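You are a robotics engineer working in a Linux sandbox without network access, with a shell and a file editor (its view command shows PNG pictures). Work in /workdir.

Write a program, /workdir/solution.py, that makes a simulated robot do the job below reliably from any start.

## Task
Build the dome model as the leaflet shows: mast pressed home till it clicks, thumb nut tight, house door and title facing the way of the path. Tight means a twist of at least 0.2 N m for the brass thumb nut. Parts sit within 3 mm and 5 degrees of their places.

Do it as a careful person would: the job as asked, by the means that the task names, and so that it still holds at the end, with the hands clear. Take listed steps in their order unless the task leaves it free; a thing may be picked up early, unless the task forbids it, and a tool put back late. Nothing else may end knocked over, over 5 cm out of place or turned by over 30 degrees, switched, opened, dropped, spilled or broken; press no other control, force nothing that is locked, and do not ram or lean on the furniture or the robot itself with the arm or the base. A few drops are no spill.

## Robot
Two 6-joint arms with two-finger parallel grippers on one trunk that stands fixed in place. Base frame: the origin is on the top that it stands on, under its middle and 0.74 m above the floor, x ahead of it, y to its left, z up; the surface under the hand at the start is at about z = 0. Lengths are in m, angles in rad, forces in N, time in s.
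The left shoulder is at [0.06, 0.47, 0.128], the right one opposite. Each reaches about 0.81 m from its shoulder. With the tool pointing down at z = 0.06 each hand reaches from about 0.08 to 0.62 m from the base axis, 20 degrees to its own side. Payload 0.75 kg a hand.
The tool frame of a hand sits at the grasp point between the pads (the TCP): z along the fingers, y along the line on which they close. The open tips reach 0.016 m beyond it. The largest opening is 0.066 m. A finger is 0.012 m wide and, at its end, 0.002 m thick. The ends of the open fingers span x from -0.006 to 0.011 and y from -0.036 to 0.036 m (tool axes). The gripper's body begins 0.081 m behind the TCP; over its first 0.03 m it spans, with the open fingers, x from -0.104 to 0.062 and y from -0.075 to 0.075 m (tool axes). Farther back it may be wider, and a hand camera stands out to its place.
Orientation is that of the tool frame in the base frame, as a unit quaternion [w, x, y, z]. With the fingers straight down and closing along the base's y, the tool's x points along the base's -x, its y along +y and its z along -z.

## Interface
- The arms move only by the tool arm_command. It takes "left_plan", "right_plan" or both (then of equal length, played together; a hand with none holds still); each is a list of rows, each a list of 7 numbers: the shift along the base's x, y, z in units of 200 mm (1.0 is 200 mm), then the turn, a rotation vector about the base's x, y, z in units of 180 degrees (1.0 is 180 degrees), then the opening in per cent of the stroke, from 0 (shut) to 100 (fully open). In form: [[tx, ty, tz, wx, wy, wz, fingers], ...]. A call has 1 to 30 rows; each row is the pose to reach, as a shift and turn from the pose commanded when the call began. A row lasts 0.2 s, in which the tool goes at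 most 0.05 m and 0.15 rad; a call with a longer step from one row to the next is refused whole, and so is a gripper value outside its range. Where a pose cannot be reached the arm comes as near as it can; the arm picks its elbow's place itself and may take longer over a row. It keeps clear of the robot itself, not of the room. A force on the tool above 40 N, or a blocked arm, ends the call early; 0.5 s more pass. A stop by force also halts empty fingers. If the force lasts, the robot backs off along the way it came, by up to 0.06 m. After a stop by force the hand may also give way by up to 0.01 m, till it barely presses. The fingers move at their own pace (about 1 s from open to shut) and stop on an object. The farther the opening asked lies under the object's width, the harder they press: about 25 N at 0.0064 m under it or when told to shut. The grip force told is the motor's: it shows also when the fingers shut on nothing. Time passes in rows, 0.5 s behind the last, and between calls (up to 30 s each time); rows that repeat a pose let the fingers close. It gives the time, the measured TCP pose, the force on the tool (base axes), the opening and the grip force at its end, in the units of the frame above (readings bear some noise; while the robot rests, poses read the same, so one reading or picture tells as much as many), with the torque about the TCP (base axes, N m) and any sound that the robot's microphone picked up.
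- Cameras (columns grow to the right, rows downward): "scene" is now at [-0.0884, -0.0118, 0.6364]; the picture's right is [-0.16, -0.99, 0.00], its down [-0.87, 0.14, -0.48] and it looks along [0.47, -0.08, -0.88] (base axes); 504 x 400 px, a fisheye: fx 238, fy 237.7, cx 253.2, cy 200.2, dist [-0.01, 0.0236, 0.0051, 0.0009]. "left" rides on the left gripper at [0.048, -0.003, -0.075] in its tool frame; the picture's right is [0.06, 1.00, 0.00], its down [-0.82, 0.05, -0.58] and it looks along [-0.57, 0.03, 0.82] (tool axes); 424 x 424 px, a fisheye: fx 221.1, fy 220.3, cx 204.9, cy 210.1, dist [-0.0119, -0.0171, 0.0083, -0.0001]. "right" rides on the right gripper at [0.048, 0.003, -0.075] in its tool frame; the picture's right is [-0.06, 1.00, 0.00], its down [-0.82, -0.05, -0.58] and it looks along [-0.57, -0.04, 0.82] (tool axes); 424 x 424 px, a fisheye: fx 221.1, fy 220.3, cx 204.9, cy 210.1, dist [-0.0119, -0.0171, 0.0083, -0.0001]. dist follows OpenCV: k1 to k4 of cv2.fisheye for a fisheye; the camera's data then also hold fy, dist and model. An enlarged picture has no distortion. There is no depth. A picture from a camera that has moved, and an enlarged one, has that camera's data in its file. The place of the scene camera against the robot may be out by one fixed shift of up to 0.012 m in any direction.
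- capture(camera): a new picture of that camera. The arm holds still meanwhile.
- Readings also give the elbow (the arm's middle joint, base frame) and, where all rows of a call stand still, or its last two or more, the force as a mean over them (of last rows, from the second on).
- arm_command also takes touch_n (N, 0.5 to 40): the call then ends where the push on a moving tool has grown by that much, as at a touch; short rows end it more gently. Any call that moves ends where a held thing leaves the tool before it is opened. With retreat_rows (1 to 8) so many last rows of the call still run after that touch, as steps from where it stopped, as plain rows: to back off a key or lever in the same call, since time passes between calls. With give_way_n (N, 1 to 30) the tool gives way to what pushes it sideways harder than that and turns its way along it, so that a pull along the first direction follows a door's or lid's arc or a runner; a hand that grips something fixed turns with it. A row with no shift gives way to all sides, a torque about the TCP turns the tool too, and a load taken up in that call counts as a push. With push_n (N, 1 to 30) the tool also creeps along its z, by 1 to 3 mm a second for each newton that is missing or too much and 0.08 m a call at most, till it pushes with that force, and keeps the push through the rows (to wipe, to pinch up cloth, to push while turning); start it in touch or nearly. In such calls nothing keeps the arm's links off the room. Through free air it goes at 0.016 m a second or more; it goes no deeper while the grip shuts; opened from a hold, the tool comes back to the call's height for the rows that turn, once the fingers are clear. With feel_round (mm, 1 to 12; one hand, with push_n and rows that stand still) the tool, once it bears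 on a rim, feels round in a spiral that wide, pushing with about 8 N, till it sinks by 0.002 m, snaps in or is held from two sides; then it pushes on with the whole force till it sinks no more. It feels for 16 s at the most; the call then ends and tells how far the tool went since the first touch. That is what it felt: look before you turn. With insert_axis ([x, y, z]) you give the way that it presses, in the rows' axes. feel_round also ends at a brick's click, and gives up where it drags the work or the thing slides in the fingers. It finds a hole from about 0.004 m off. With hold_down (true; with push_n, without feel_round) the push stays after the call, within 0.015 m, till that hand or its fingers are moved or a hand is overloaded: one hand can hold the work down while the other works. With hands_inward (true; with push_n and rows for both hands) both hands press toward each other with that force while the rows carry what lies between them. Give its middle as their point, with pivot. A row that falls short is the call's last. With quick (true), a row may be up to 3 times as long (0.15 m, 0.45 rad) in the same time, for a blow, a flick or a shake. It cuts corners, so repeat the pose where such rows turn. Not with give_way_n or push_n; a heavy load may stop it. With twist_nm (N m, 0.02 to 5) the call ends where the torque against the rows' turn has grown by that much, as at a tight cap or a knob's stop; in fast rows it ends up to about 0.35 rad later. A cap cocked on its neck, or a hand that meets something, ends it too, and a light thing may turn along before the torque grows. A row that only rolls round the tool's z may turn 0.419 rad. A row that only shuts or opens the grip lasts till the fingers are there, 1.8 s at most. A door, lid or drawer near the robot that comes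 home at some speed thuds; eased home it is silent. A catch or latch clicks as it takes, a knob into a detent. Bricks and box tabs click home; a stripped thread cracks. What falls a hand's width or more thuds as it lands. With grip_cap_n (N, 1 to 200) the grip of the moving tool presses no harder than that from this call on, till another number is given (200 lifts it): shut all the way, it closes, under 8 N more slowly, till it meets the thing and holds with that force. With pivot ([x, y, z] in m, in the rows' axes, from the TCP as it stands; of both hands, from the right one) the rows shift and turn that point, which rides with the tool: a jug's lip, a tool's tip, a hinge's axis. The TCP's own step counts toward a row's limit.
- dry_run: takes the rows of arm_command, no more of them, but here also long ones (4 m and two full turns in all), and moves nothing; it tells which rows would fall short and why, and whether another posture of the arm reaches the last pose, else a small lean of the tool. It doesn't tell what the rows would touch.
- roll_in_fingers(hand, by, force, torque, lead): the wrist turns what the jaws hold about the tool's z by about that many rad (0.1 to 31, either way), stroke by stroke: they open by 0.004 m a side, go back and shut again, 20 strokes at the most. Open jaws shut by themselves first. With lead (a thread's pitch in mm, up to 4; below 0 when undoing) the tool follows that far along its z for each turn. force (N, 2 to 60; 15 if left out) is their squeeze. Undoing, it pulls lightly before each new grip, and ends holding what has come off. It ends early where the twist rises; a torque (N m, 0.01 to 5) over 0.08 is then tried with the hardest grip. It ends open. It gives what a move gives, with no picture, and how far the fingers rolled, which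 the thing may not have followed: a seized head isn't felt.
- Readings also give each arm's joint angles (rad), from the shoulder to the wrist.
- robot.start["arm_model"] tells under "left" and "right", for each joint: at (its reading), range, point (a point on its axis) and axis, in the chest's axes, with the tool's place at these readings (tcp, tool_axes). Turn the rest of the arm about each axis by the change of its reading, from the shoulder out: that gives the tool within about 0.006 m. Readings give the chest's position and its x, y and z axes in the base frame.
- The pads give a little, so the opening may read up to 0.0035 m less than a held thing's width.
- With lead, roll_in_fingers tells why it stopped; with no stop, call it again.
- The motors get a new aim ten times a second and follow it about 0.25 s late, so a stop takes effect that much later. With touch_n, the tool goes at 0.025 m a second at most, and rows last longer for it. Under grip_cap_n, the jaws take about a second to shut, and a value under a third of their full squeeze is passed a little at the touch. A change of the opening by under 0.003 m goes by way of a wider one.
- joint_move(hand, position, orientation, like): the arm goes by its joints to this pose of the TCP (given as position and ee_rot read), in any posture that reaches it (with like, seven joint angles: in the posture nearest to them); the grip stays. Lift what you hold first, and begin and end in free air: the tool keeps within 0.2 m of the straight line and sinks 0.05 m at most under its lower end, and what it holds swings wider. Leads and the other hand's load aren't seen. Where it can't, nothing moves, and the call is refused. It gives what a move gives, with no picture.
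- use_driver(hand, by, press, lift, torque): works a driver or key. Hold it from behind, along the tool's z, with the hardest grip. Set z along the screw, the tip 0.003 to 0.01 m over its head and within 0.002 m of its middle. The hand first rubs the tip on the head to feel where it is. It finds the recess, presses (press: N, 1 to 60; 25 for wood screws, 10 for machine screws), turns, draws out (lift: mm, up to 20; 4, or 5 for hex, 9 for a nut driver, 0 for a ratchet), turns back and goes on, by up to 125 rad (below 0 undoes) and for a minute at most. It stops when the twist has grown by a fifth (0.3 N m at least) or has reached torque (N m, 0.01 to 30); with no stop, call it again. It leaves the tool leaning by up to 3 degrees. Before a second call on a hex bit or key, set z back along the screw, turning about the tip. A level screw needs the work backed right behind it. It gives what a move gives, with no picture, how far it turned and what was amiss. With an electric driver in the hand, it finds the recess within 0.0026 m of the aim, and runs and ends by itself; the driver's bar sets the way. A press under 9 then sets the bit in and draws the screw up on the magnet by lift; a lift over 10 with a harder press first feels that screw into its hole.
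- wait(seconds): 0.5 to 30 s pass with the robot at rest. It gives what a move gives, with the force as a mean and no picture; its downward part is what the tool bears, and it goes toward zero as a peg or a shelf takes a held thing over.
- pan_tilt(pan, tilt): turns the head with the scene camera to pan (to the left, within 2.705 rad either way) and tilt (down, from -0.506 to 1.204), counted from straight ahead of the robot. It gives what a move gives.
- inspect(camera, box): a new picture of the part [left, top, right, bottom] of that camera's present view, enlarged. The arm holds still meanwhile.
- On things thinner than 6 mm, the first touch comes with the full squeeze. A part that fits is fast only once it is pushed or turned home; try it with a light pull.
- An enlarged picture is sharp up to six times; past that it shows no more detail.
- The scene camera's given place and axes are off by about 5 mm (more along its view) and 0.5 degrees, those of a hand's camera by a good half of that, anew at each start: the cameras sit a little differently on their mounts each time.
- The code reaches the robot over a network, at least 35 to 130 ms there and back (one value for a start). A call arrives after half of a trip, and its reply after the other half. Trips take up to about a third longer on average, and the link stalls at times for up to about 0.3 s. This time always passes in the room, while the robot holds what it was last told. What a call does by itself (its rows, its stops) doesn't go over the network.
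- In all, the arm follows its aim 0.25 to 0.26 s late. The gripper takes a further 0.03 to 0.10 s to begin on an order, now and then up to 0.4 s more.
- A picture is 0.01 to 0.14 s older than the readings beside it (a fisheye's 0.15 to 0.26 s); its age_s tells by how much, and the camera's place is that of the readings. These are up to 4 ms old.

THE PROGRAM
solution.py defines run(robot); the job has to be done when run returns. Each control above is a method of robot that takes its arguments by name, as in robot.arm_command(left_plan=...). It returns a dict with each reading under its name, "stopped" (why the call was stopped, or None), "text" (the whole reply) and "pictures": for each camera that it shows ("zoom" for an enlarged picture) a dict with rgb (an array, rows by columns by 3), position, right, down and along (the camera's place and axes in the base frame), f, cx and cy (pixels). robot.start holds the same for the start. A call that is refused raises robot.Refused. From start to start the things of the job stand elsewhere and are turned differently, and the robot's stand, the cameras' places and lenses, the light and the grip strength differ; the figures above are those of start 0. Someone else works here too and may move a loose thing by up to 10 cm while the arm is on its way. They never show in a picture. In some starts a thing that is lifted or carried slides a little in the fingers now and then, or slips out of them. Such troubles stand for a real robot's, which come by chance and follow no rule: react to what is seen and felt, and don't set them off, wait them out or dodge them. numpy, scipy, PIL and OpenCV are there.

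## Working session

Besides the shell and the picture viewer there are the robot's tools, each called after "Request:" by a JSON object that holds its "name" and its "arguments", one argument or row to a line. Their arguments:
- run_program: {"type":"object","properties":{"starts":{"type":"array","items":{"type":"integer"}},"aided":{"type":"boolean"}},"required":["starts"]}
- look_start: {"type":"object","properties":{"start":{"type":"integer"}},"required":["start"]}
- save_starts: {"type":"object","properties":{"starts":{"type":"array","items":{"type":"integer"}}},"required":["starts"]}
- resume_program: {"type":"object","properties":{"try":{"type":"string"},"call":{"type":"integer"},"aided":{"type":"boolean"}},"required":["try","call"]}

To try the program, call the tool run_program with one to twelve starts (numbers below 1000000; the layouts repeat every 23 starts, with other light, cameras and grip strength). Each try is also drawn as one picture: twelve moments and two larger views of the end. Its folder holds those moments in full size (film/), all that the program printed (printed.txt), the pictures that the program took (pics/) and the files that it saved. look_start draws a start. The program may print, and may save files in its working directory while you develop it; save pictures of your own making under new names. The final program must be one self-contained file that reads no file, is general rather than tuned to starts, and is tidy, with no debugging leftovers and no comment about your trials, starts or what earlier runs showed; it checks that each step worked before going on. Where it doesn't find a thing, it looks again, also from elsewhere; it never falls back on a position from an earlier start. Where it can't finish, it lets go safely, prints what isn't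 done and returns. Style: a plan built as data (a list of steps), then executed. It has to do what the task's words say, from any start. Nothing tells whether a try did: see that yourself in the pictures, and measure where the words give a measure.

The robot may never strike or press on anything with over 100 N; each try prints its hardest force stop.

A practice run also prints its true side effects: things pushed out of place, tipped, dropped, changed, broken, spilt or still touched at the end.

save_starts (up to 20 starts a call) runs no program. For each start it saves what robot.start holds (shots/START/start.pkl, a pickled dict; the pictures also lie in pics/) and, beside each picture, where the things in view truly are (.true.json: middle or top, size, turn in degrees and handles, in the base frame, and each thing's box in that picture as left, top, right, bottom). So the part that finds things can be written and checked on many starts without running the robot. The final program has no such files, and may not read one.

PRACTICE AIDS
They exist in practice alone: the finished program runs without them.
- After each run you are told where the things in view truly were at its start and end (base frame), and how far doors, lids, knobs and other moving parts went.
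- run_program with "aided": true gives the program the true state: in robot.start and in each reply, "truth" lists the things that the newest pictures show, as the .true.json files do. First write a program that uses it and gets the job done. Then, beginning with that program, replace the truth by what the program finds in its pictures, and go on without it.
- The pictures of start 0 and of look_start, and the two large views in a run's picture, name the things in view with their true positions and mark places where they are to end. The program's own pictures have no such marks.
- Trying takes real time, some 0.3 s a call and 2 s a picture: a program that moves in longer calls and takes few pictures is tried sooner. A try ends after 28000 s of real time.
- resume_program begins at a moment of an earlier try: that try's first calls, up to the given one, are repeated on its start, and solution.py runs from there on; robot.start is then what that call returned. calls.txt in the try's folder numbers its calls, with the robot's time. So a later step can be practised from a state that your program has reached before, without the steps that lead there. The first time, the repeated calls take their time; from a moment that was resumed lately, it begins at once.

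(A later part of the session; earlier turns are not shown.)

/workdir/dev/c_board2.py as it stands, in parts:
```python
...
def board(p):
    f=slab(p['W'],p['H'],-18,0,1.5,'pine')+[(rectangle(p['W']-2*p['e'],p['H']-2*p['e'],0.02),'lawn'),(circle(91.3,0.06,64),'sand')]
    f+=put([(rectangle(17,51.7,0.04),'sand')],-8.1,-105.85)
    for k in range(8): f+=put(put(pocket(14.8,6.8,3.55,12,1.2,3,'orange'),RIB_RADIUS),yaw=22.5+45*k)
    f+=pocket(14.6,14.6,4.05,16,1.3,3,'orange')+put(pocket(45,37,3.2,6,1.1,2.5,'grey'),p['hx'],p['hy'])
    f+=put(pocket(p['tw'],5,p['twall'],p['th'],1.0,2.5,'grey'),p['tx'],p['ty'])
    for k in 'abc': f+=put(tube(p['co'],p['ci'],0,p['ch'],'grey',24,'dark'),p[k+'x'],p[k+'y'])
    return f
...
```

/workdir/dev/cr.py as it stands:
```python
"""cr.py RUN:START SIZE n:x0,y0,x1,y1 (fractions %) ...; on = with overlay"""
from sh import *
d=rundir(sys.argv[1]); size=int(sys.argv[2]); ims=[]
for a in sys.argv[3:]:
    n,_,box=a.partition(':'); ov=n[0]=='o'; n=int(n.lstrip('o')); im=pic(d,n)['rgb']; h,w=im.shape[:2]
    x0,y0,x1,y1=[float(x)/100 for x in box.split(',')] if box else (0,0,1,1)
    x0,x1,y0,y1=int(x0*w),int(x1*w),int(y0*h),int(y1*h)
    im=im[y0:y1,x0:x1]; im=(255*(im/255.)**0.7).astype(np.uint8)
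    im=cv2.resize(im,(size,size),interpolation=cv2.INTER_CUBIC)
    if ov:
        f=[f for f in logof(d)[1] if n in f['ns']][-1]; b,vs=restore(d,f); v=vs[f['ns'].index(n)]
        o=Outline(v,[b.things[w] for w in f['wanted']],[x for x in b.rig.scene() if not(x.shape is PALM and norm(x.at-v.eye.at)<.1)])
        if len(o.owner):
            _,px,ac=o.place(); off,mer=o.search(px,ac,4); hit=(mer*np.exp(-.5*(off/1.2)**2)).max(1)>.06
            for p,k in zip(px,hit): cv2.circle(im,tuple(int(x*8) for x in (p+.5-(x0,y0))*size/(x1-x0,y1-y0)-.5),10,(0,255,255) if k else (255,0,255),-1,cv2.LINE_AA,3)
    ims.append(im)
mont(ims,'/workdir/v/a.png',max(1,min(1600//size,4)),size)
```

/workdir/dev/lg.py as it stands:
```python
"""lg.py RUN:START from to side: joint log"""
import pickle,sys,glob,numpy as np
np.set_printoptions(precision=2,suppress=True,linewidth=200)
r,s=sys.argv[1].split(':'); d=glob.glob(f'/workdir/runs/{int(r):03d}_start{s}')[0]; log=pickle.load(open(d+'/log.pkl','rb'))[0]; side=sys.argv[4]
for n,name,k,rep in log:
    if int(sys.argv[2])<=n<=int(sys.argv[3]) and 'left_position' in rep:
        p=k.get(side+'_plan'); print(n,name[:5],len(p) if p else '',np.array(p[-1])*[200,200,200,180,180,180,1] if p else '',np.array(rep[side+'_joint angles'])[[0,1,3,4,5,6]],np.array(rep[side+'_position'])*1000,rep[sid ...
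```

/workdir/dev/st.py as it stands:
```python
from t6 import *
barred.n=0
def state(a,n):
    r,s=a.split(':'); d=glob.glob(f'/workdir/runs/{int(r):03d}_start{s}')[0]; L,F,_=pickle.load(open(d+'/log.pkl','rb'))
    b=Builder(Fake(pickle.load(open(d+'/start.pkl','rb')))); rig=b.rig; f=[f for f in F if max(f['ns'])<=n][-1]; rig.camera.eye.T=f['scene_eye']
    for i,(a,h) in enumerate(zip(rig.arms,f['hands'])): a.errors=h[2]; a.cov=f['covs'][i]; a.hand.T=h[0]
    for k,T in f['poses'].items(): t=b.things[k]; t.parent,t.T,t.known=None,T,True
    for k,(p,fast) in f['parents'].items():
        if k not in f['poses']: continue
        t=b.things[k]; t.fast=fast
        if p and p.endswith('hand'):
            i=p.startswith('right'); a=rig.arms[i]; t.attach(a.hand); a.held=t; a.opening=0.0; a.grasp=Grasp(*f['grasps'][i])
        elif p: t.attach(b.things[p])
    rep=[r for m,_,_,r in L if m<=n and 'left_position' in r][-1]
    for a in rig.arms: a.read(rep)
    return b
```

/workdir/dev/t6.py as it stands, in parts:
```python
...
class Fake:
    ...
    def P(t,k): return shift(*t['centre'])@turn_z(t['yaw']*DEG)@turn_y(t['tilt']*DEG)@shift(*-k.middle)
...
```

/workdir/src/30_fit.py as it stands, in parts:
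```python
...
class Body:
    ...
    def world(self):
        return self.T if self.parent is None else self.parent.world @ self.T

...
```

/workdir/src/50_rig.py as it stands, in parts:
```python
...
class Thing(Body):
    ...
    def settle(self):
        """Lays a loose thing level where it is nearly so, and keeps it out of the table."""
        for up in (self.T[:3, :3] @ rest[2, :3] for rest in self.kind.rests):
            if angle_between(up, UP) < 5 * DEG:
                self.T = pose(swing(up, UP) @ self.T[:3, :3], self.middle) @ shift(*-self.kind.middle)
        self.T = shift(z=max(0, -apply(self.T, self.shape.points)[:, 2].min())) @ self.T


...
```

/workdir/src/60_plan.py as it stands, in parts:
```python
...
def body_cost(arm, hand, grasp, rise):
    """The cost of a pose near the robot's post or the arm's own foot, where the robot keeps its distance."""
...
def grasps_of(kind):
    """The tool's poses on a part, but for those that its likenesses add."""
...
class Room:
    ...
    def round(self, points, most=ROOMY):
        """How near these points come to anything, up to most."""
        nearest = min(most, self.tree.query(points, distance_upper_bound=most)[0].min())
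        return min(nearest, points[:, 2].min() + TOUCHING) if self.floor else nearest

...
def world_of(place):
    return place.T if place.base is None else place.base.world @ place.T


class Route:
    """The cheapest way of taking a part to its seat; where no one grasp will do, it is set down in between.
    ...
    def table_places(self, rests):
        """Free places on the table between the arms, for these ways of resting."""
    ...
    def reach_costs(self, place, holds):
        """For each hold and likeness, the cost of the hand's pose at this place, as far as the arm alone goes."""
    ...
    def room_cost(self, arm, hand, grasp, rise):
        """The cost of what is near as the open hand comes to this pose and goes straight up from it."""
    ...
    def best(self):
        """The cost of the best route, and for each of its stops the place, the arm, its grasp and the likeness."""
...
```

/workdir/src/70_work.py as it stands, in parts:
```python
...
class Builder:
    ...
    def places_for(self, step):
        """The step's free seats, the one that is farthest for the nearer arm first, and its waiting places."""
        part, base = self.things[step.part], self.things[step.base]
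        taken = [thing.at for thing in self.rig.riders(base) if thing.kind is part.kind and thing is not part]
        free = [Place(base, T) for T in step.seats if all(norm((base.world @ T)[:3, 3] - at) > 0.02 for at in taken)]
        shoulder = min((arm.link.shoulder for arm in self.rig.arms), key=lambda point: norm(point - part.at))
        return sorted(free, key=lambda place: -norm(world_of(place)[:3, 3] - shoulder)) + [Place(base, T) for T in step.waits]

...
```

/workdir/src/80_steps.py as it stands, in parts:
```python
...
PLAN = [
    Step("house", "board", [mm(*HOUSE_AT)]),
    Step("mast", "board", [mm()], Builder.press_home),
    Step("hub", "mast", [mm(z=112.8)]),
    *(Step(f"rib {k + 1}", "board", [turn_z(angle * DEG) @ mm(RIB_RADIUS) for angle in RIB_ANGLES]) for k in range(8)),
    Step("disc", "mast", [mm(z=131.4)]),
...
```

```bash
cd /workdir/dev && python lg.py 30:64 786 800 left | cut -c1-170; python lg.py 30:64 845 856 right | cut -c1-170;  python lg.py 30:64 897 908 left | cut -c1-170; python tr.py 30:64 790 800 -v | cut -c1-150
```

```text
786 arm_c 1 [-0.34 -0.06 -2.99  0.   -0.    0.   56.06] [0.68 0.58 1.33 0.2  1.28 1.39] [416.6 133.   51.8] [0.5, -0.1, 1.8] 0.0371
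787 arm_c 1 [-0.34 -0.53 -2.93  0.   -0.    0.   56.06] [0.68 0.58 1.33 0.2  1.27 1.39] [416.5 132.6  49.1] [0.6, 0.1, 1.7] 0.0371
788 arm_c 1 [-0.46 -0.48 -2.93  0.   -0.    0.   56.06] [0.68 0.59 1.33 0.2  1.26 1.39] [416.  131.4  46.1] [0.2, 0.8, 2.5] 0.0371
789 arm_c 1 [-0.39 -0.09 -2.98  0.   -0.    0.   56.06] [0.68 0.59 1.34 0.2  1.26 1.39] [415.5 131.4  43.2] [0.7, 0.2, 1.5] 0.0371
790 arm_c 1 [-0.15 -0.12 -1.66  0.   -0.    0.   56.06] [0.68 0.59 1.34 0.2  1.25 1.39] [415.  131.1  42.1] [1.1, -0.5, 1.7] 0.0371
791 arm_c 3 [0. 0. 0. 0. 0. 0. 0.] [0.68 0.59 1.34 0.2  1.25 1.39] [415.  131.1  41.1] [-0.2, 2.0, 4.6] 0.0201
792 arm_c 7 [-16.94 -16.56  -0.08   0.1   -0.01   0.     0.  ] [0.69 0.59 1.35 0.19 1.24 1.43] [414.6 131.3  40.7] [6.0, 4.6, 7.8] 0.0197
793 arm_c 7 [-16.53 -16.78   0.31  -0.49   0.28  -1.77   0.  ] [0.71 0.59 1.36 0.18 1.23 1.45] [409.9 125.7  39.2] [10.1, 6.3, 6.3] 0.0201
794 arm_c 2 [ 4.23  4.14  0.02 -0.    0.   -0.    0.  ] [0.71 0.59 1.36 0.18 1.23 1.44] [409.8 125.6  39.2] [8.8, 5.4, 3.1] 0.0201
795 arm_c 3 [ 0.    0.    0.    0.    0.    0.   51.67] [0.77 0.59 1.36 0.21 1.23 1.44] [381.6  99.5  39.3] [0.8, -1.5, 2.2] 0.034
796 arm_c 13 [ 8.73  3.48 71.26 -1.03 -1.01 -0.07 51.67] [0.76 0.54 1.25 0.21 1.41 1.45] [387.3 104.   96.1] [0.7, -0.2, -2.6] 0.034
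797 arm_c 13 [ -2.   197.13 139.6  -27.44 -16.28 -69.76 100.  ] [ 0.23  0.12  1.45  0.48  1.73 -0.28] [393.7 298.7 247. ] [4.9, -2.0, 3.1] 0.066
798 arm_c 11 [-90.32  96.06  57.86 -19.81 -37.51 -50.55 100.  ] [-0.15 -0.28  1.72  0.61  1.88 -1.64] [304.7 395.3 311.2] [3.0, 0.4, 1.8] 0.066
799 arm_c 6 [ 25.14   8.32 -27.58  -1.44  -3.85  -0.93 100.  ] [-0.18 -0.24  1.77  0.62  1.78 -1.79] [326.3 404.1 285.5] [0.5, -1.0, 1.2] 0.066
845 arm_c 1 [ 0.29 -0.31 -2.99  0.    0.    0.   56.06] [ 0.79  0.51  1.46 -0.02  1.1   1.54] [ 405.9 -126.7   44.3] [0.8, -0.3, 1.6] 0.0371
846 arm_c 1 [ 0.34 -0.1  -2.92  0.    0.    0.   56.06] [ 0.79  0.52  1.47 -0.02  1.1   1.54] [ 405.8 -126.5   40.9] [1.0, 0.2, 1.4] 0.0371
847 arm_c 3 [0. 0. 0. 0. 0. 0. 0.] [ 0.79  0.52  1.47 -0.02  1.09  1.54] [ 405.9 -126.5   40.7] [-0.6, 0.3, 4.6] 0.0201
848 arm_c 7 [ 17.12 -17.42   0.02  -0.13  -0.06  -0.01   0.  ] [ 0.79  0.52  1.47 -0.01  1.1   1.51] [ 406.1 -127.3   40.5] [-6.9, 2.9, 1.4] 0.0201
849 arm_c 7 [ 16.92 -16.62   0.22  -0.37  -0.53  -1.51   0.  ] [ 0.76  0.53  1.46 -0.    1.11  1.48] [ 412.3 -133.4   38.5] [-10.7, 5.2, 1.4] 0.0197
850 arm_c 2 [-4.28  4.35 -0.    0.    0.    0.    0.  ] [ 0.76  0.53  1.46 -0.    1.11  1.48] [ 412.3 -133.3   38.4] [-9.3, 4.3, 2.0] 0.0197
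851 arm_c 3 [ 0.    0.    0.    0.    0.    0.   51.06] [ 0.7   0.53  1.46 -0.03  1.1   1.49] [ 436.4 -158.1   38.5] [0.4, 0.5, 0.7] 0.0337
852 arm_c 13 [ 4.49  2.34 71.93  0.92 -1.1  -0.01 51.06] [ 0.7   0.48  1.34 -0.03  1.27  1.49] [ 438.7 -156.9   94.2] [0.0, 0.6, -2.9] 0.0337
853 arm_c 11 [ -18.46 -142.79   94.5    12.3    -0.18   61.82  100.  ] [ 0.31  0.17  1.48  0.29  1.53 -0.  ] [ 424.6 -293.7  200.2] [5.1, 2.9, 0.9] 0.066
854 arm_c 11 [-69.5  -89.13  59.75  17.51 -26.5   55.39 100.  ] [-0.05 -0.16  1.73  0.53  1.67 -1.39] [ 355.7 -384.4  263.9] [4.4, 0.9, 1.4] 0.066
855 arm_c 6 [-24.34 -12.82  13.92   4.05 -13.07  14.86 100.  ] [-0.14 -0.27  1.81  0.59  1.7  -1.79] [ 330.5 -396.9  279. ] [5.5, -0.1, 2.1] 0.066
897 arm_c 1 [ 0.63 -0.12 -2.95  0.   -0.    0.   56.06] [ 1.23  0.13  2.06 -0.08  0.83  0.49] [193.3 128.8  45.5] [-0.1, -0.3, 1.5] 0.0371
898 arm_c 1 [ 0.41 -0.49 -2.93  0.   -0.    0.   56.06] [ 1.23  0.14  2.06 -0.09  0.82  0.49] [194.1 128.2  42.5] [-0.4, -2.0, 1.9] 0.0371
899 arm_c 1 [ 0.02 -0.18 -1.43  0.   -0.    0.   56.06] [ 1.23  0.14  2.06 -0.09  0.81  0.49] [194.4 127.9  40.9] [-1.3, -0.3, 1.9] 0.0371
900 arm_c 3 [0. 0. 0. 0. 0. 0. 0.] [ 1.23  0.14  2.06 -0.09  0.81  0.49] [194.3 127.5  40.8] [-1.0, -0.8, 4.5] 0.0197
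901 arm_c 7 [-16.62  17.26  -0.07   0.05  -0.07   0.03   0.  ] [ 1.24  0.09  2.14 -0.1   0.78  0.52] [188.3 142.3  40.7] [6.9, -10.2, 0.4] 0.0197
902 arm_c 5 [-10.65   2.49   0.04   0.68   0.61  -0.69   0.  ] [ 1.25  0.08  2.15 -0.1   0.79  0.53] [181.6 146.4  41. ] [9.2, -7.7, -0.5] 0.0197
903 arm_c 1 [ 4.15 -4.31  0.02 -0.    0.   -0.    0.  ] [ 1.25  0.08  2.15 -0.09  0.8   0.53] [180.6 146.4  40.9] [2.9, 1.0, 1.2] 0.0197
904 arm_c 3 [ 0.    0.    0.    0.    0.    0.   51.06] [ 1.27  0.08  2.15 -0.09  0.81  0.53] [173.8 146.2  40.2] [-1.3, 1.3, 0.4] 0.0337
905 arm_c 13 [-6.05  1.17 68.2  -1.36 -0.44  0.03 51.06] [ 1.28 -0.04  2.06 -0.08  1.01  0.52] [168.7 149.9 100.2] [0.7, 0.0, -3.0] 0.0337
906 arm_c 12 [157.4  197.36 140.01 -22.61   4.39 -36.62 100.  ] [ 0.11 -0.17  1.81  0.51  1.66 -1.3 ] [325.  342.8 240.8] [0.6, 0.0, -2.4] 0.066
907 arm_c 6 [  4.35  60.91  44.19 -10.24 -15.01  -9.77 100.  ] [-0.19 -0.23  1.76  0.63  1.79 -1.78] [329.4 403.5 287. ] [-0.1, -0.8, -1.0] 0.066
== 030_start64
790 creep 0.5 [0.5 0.3 -0.1] 0.6 [1.1, -0.5, 1.7]
790 near board [-0.5 -0.2 0.6 -0.2 -0.7 0.3]
791 shut board 20.1 [0]
792 leg [-16.5 -16.8 0.3 -0.5 0.3 -1.8]
793 leg [-11.8 -11.2 1.8 -0.8 0.9 -1.4]
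797 leg [-8.4 2.4 -11.3 2. -2.6 -0.5]
798 leg [-1.4 -0.5 -6.4 0.6 -0.3 0.5]
799 leg [3.6 -0.5 -1.8 0.2 0.4 0.5]
```

```bash
cd /workdir/dev && python tr.py 30:31 1330 1700 | sed -E 's/ L[0-9.]+T?//g; s/ C[0-9]+>[-0-9.\/]+//g' | cut -c1-330; python tr.py 30:27 1570 3700 | grep -v "title inf *$" | sed -E 's/ L[0-9.]+T?//g; s/ C[0-9]+>[-0-9.\/]+//g' | cut -c1-300 | tail -12;  python tr.py 30:27 160 330 | cut -c1-500; python tr.py 30:59 1330 1480 | sed -E 's/ L[0-9.]+T?//g; s/ C[0-9]+>[-0-9.\/]+//g' | cut -c1-500
```

```text
== 030_start31
 lower(1.1,z0.1,1.0d) check(1.5,z0.3,2.5d) {green tree 2 0.72/0.49} {green tree 2 0.67/0.44} {green tree 2 0.36/0.33} {green tree 2 0.37/0.20}
1345 green tree 2 inf  |1345 TROUBLE no grasp takes the green tree 2 to its place
1351 green tree 2 inf 
1351 green tree 2 inf 
1353 green tree 2 inf 
1353 green tree 2 inf 
1353 green tree 2 inf  |1353 slides [(np.float64(inf), 'board', array([18.7, 15. , 0. ]), 'left'), (np.float64(inf), 'board', array([-18.7, -15. , -0. ]), 'left'), (np.float64(inf), 'board', array([-24.9, -20.1, -0. ]), 'left')]
1353 green tree 2 inf  |1353 TROUBLE no grasp takes the green tree 2 to its place
1359 green tree 2 inf 
1359 green tree 2 inf 
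1361 green tree 2 inf 
1361 green tree 2 inf 
1361 green tree 2 inf  |1361 slides [(np.float64(inf), 'board', array([18.7, 15. , 0. ]), 'left'), (np.float64(inf), 'board', array([-18.7, -15. , -0. ]), 'left'), (np.float64(inf), 'board', array([-24.9, -20.1, -0. ]), 'left')]
1361 green tree 2 inf  |1361 TROUBLE no grasp takes the green tree 2 to its place
1367 green tree 2 inf 
1367 green tree 2 inf 
1369 green tree 2 inf 
1369 green tree 2 inf 
1369 green tree 2 inf  |1369 slides [(np.float64(inf), 'board', array([18.7, 15. , 0. ]), 'left'), (np.float64(inf), 'board', array([-18.7, -15. , -0. ]), 'left'), (np.float64(inf), 'board', array([-24.9, -20.1, -0. ]), 'left')]
1369 green tree 2 inf  |1369 TROUBLE no grasp takes the green tree 2 to its place
1375 green tree 2 11.02 l30l45@142 r45r45@11 l45l45
1375 green tree 2 11.02 l30l45@142 r45r45@11 l45l45 shut33.8 lower(1.6,z0.3,0.9d) check(2.4,z0.4,0.0d)
1423 green tree 2 5.89 r45r45@11 l45l45 shut33.8 lower(1.6,z0.7,0.9d) check(1.6,z1.2,0.8d)
1474 green tree 2 1.47 l46l45 shut33.8 lower(0.9,z0.1,0.3d) check(0.8,z0.1,0.0d)
1533 title 8.62 l10l10@61 l20l20@11 r20r20 shut59.0 lower(1.7,z-0.4,1.0d) check(1.1,z-0.3,1.1d)
1586 title 3.82 l20l20@11 r20r20 shut3.0 lower(1.9,z-0.4,0.7d) check(1.8,z0.2,0.4d)
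1637 title 0.53 r20r20 shut3.0 lower(1.3,z1.0,2.3d) check(1.1,z0.4,2.2d) |1690 real 2762 cpu 232
3223 title 6.48 l10l10@24 r10r10
3237 title 6.69 l30l30@25 r10r10
3243 title 4.58 l20l20@70 r10r10
3255 title 4.58 l20l20@70 r10r10
3281 title 4.59 l20l20@70 r10r10
3298 title 4.46 l0l0@4 r10r10
3344 title 5.39 l0l0@6 r10r10
3390 title 5.39 l0l0@6 r10r10
3422 title 6.6 l30l30@25 r10r10
3436 title 7.1 l30l30@25 r10r10
3436 title inf  |3436 slides [(np.float64(6.2), 'holder', array([32. , 0.9, 0. ]), 'left'), (np.float64(6.3), 'holder', array([29.2, 13. , 0.1]), 'left'), (np.float64(6.5), 'holder', array([27.5, 29. , 0.1]), 'left')] shut19.4 shut2.8 lower(2.1,z0.2,1.3d) check(2.9,z0.4,2.0d)
3555 title 1.09 r10r10 shut58.8 lower(0.3,z0.1,0.9d) check(0.6,z0.0,0.8d) |3612 real 3125 cpu 324
== 030_start27
 check(0.0,z-0.0,0.0d)
163 hub 1.1 r30r30 L1.5 L1.5 L1.0 C17>-0.1/1.4 shut54.7 L1.8 L6.6 L0.9 L1.1 L0.8 C48>16.5/2.2 lower(1.9,z16.4,0.4d) L1.9T L4.4 L0.8 L0.9 L1.1 L0.8 C38>16.2/2.6 lower(2.2,z16.4,1.4d) L1.6 L5.6 L3.3 L2.9 L1.4 L1.8 L0.6 C51>5.2/2.3 lower(0.3,z5.3,0.8d) |269 TROUBLE the hub does not go in
284 hub 0.41 r35r30 L3.2 L4.8T L2.4 L1.0 L0.9 C45>15.8/2.0 lower(0.8,z15.7,1.4d) L2.1 L2.9 L0.9 L0.8 C40>21.0/1.2
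== 030_start59
 lower(0.9,z0.1,0.6d) check(0.6,z0.1,0.2d)
1342 green tree 2 0.03 l0l0 shut33.5 |1364 stopped in row 8 (left hand): the held thing left the tool; the commanded pose is now the measured one |1364 TROUBLE the left arm was stopped: stopped in row 8 (left hand): the held thing left the tool; the commanded pose is now the measured one |1377 fallen green tree 2 [224.6 133.5 18.5] [0.9 -0.5 -0. ] 0.62/1.16 341 |1377 fallen green tree 2 [224. 133.2 18.3] [0.6 0.8 0. ] 0.61/1.11 336 |1377 fallen green tree 2 [224.9 133.6 17.8] [-0.3 -0.9 0. ] 0.6
1378 green tree 2 8.51 l18l15@45 l45l45 shut33.5 lower(1.7,z-0.8,0.6d) check(1.8,z-2.0,0.6d)
1425 green tree 2 5.08 l46l45 shut33.5 lower(0.3,z-0.1,0.7d) check(0.8,z0.0,0.3d)
```

```bash
cd /workdir/dev && cat > an25.py <<'E'
from st import *
import kit
a,n,name=sys.argv[1],int(sys.argv[2]),sys.argv[3]
b=state(a,n); step=[s for s in PLAN if s.part==name][0]; P=b.things[name]
print(P.middle,P.world[2,:3],P.parent and P.parent.name,b.board.at,[a.link.shoulder for a in b.rig.arms])
if P.parent is None: P.settle()
seat,*so=b.places_for(step); R=Route(b.rig,P,seat,so); print('seat',world_of(seat)[:3,3])
holds=[(arm,g) for arm in b.rig.arms for g in grasps_of(P.kind)]
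def feas(pl):
    c,rise=R.reach_costs(pl,holds); out={}
    for h,k in zip(*np.nonzero(np.isfinite(c))):
        arm,g=holds[h]; T=world_of(pl)@R.likes[k]@g.T; v=c[h,k]+R.room_cost(arm,T,g,rise)
        if v<np.inf: v+=body_cost(arm,T,g,rise)
        key=(arm.side[0],round(np.degrees(np.arccos(-g.T[2,2]))))
        out[key]=min(out.get(key,np.inf),round(float(v),1))
    return out
print('from',feas(R.places[0])); print('to',feas(seat))
tp=R.table_places(P.kind.rests[:1]); print(np.unique(np.round([p.T[:2,3]*1000 for p in tp]),axis=0).tolist())
print(R.best()[0])
E
python an25.py 30:31 1345 "green tree 2"; python an25.py 30:27 1577 title; python cr.py 30:31 700 1346
```

```text
[ 0.    0.    0.04] [ 0.  0.  1.] None [ 0.23  0.06  0.02] [array([ 0.06,  0.47,  0.13]), array([ 0.06, -0.47,  0.13])]
seat [ 0.35  0.17  0.02]
from {('l', 0): inf, ('l', 10): inf, ('l', 20): inf, ('l', 30): inf, ('l', 45): inf, ('l', 60): inf, ('l', 75): 2.6, ('r', 0): inf, ('r', 10): inf, ('r', 20): inf, ('r', 30): inf, ('r', 45): inf, ('r', 60): inf, ('r', 75): 2.7}
to {('l', 0): 0.0, ('l', 10): 0.0, ('l', 20): 0.1, ('l', 30): 0.3, ('l', 45): 0.7, ('l', 60): 2.3, ('l', 75): inf, ('l', 90): inf, ('r', 45): inf, ('r', 60): inf, ('r', 75): inf, ('r', 90): inf}
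[[22.0, -160.0], [27.0, -179.0], [27.0, -141.0], [41.0, -193.0], [41.0, -127.0], [60.0, -198.0], [60.0, -122.0], [62.0, -220.0], [67.0, -239.0], [67.0, -201.0], [79.0, -193.0], [79.0, -127.0], [81.0, -253.0], [81.0, -187.0], [93.0, -179.0], [93.0, -141.0], [98.0, -160.0], [100.0, -258.0], [100.0, -182.0], [102.0, -160.0], [107.0, -179.0], [107.0, -141.0], [119.0, -253.0], [119.0, -187.0], [121.0, -193.0], [121.0, -127.0], [133.0, -239.0], [133.0, -201.0], [138.0, -220.0], [140.0, -198.0], [140.0, -122.0], [142.0, -240.0], [147.0, -259.0], [147.0, -221.0], [159.0, -193.0], [159.0, -127.0], [161.0, -273.0], [161.0, -207.0], [173.0, -179.0], [173.0, -141.0], [178.0, -160.0], [180.0, -278.0], [180.0, -202.0], [182.0, -180.0], [187.0, -199.0], [187.0, -161.0], [199.0, -273.0], [199.0, -207.0], [201.0, -213.0], [201.0, -147.0], [213.0, -259.0], [213.0, -221.0], [218.0, -240.0], [220.0, -218.0], [220.0, -142.0], [239.0, -213.0], [239.0, -147.0], [253.0, -199.0], [253.0, -161.0], [258.0, -180.0], [262.0, -180.0], [267.0, -199.0], [267.0, -161.0], [281.0, -213.0], [281.0, -147.0], [300.0, -218.0], [300.0, -142.0], [319.0, -213.0], [319.0, -147.0], [333.0, -199.0], [333.0, -161.0], [338.0, -180.0], [362.0, -160.0], [367.0, -179.0], [367.0, -141.0], [381.0, -193.0], [381.0, -127.0], [400.0, -198.0], [400.0, -122.0], [402.0, -80.0], [402.0, 0.0], [402.0, 80.0], [407.0, -99.0], [407.0, -61.0], [407.0, -19.0], [407.0, 19.0], [407.0, 61.0], [407.0, 99.0], [419.0, -193.0], [419.0, -127.0], [421.0, -113.0], [421.0, -47.0], [421.0, -33.0], [421.0, 33.0], [421.0, 47.0], [421.0, 113.0], [433.0, -179.0], [433.0, -141.0], [438.0, -160.0], [440.0, -118.0], [440.0, -42.0], [440.0, -38.0], [440.0, 38.0], [440.0, 42.0], [440.0, 118.0], [459.0, -113.0], [459.0, -47.0], [459.0, -33.0], [459.0, 33.0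], [459.0, 47.0], [459.0, 113.0], [473.0, -99.0], [473.0, -61.0], [473.0, -19.0], [473.0, 19.0], [473.0, 61.0], [473.0, 99.0], [478.0, -80.0], [478.0, 0.0], [478.0, 80.0]]
 plan green tree 2 7.17 [(0, 'l', 23, 75), (11, 'l', 23, 15), (11, 'l', 14, 45), (1, 'l', 14, 45)]
7.172665074430214
[ 0.22  0.42  0.03] [-0.  0.  1.] holder [ 0.34  0.06  0.02] [array([ 0.06,  0.47,  0.13]), array([ 0.06, -0.47,  0.13])]
seat [ 0.46 -0.04  0.02]
from {('l', 0): inf, ('l', 10): inf, ('l', 20): inf, ('l', 30): inf, ('l', 45): inf, ('l', 60): inf}
to {('l', 60): inf, ('l', 45): inf, ('l', 30): inf, ('r', 10): 0.2, ('r', 20): 0.4, ('r', 30): 0.3, ('r', 45): 0.7, ('r', 60): 1.3, ('r', 0): inf}
[[60.0, -140.0], [60.0, 140.0], [100.0, -200.0], [100.0, -80.0], [100.0, 80.0], [100.0, 200.0], [120.0, 0.0], [140.0, -140.0], [200.0, -180.0], [280.0, -160.0]]
 plan title inf []
inf
```

```bash
cd /workdir/dev && sed -i 's/print(np.unique(np.round(\[p.T\[:2,3\]\*1000 for p in tp\]),axis=0).tolist())/print(np.unique(np.round([apply(p.T,P.kind.middle)[:2]*1000 for p in tp]),axis=0).tolist())/' an25.py && python an25.py 30:31 1351 "green tree 2"; python an25.py 30:31 1375 "green tree 2"; python tr.py 30:31 1337 1376 -v | grep -E "find|tree" | grep -v plan | cut -c1-200
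```

```text
[ 0.31  0.28  0.04] [ 0.78  0.   -0.62] None [ 0.23  0.06  0.02] [array([ 0.06,  0.47,  0.13]), array([ 0.06, -0.47,  0.13])]
seat [ 0.35  0.17  0.02]
from {('l', 75): inf, ('l', 90): inf, ('l', 110): inf, ('l', 135): inf}
to {('l', 0): 0.0, ('l', 10): 0.0, ('l', 20): 0.1, ('l', 30): 0.3, ('l', 45): 0.7, ('l', 60): inf, ('l', 75): inf, ('r', 45): inf, ('r', 60): inf, ('r', 75): inf}
[[60.0, -160.0], [100.0, -220.0], [140.0, -160.0], [180.0, -240.0], [220.0, -180.0], [300.0, -180.0], [400.0, -160.0], [440.0, -80.0], [440.0, 0.0], [440.0, 80.0]]
 plan green tree 2 inf []
inf
[ 0.31  0.28  0.04] [ 0.79  0.02 -0.62] None [ 0.23  0.06  0.02] [array([ 0.06,  0.47,  0.13]), array([ 0.06, -0.47,  0.13])]
seat [ 0.35  0.17  0.02]
from {('l', 75): inf, ('l', 90): inf, ('l', 110): inf, ('l', 135): 1.4}
to {('l', 0): 0.0, ('l', 10): 0.0, ('l', 20): 0.1, ('l', 30): 0.3, ('l', 45): 0.7, ('l', 60): inf, ('l', 75): inf, ('r', 45): inf, ('r', 60): inf, ('r', 75): inf}
[[60.0, -160.0], [100.0, -220.0], [140.0, -160.0], [180.0, -240.0], [220.0, -180.0], [300.0, -180.0], [400.0, -160.0], [440.0, -80.0], [440.0, 0.0], [440.0, 80.0]]
 plan green tree 2 11.02 [(0, 'l', 34, 30), (142, 'l', 34, 45), (142, 'r', 73, 45), (11, 'r', 73, 45), (11, 'l', 14, 45), (1, 'l', 14, 45)]
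11.015513024033229
1341 find green tree 2 [314.3 275.8 38.6] 91 [0.8 -0. -0.6] 0.72/0.49
1342 find green tree 2 [314.3 275.9 38.7] 91 [0.8 -0. -0.6] 0.67/0.44
1343 find green tree 2 [319.3 297.9 39.1] 34 [0. 0. 1.] 0.36/0.33
1344 find green tree 2 [237.1 -16.7 50.1] 56 [0.8 -0. -0.6] 0.37/0.20
1345 TROUBLE no grasp takes the green tree 2 to its place
1347 fit [1347] board:0.94 mast:0.67 rib 1:0.84 rib 2:0.82 rib 3:0.86 rib 4:0.76 rib 5:0.89 rib 6:0.85 rib 7:0.93 rib 8:0.85 ring:0.88 house:0.84 hub:0.66 disc:0.85 nut:0.77 red tree:0.77 green tree 1
1351 fit [1351] green tree 2:0.65 | green tree 2[0.3 -1.3 0.6 0.1 0.3 -0.3]
1353 TROUBLE no grasp takes the green tree 2 to its place
1355 fit [1355] board:0.95 mast:0.71 rib 1:0.82 rib 2:0.84 rib 3:0.87 rib 4:0.71 rib 5:0.88 rib 6:0.84 rib 7:0.91 rib 8:0.86 ring:0.87 house:0.81 hub:0.68 disc:0.81 nut:0.82 red tree:0.73 green tree 1
1359 fit [1359] green tree 2:0.65 | green tree 2[-0.3 -0.2 -0.3 0.1 0.2 -0.4]
1361 TROUBLE no grasp takes the green tree 2 to its place
1363 fit [1363] board:0.95 mast:0.69 rib 1:0.79 rib 2:0.84 rib 3:0.87 rib 4:0.71 rib 5:0.88 rib 6:0.85 rib 7:0.89 rib 8:0.86 ring:0.87 house:0.80 hub:0.68 disc:0.81 nut:0.84 red tree:0.74 green tree 1
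1367 fit [1367] green tree 2:0.65 | green tree 2[0. 0.1 -0.1 0.2 -0. -0.6]
1369 TROUBLE no grasp takes the green tree 2 to its place
1371 fit [1371] board:0.94 mast:0.69 rib 1:0.82 rib 2:0.83 rib 3:0.87 rib 4:0.76 rib 5:0.88 rib 6:0.86 rib 7:0.93 rib 8:0.83 ring:0.87 house:0.82 hub:0.66 disc:0.86 nut:0.77 red tree:0.77 green tree 1
1375 fit [1375] green tree 2:0.65 | green tree 2[0. -0. -0.1 0.1 -0. -0.5]
```

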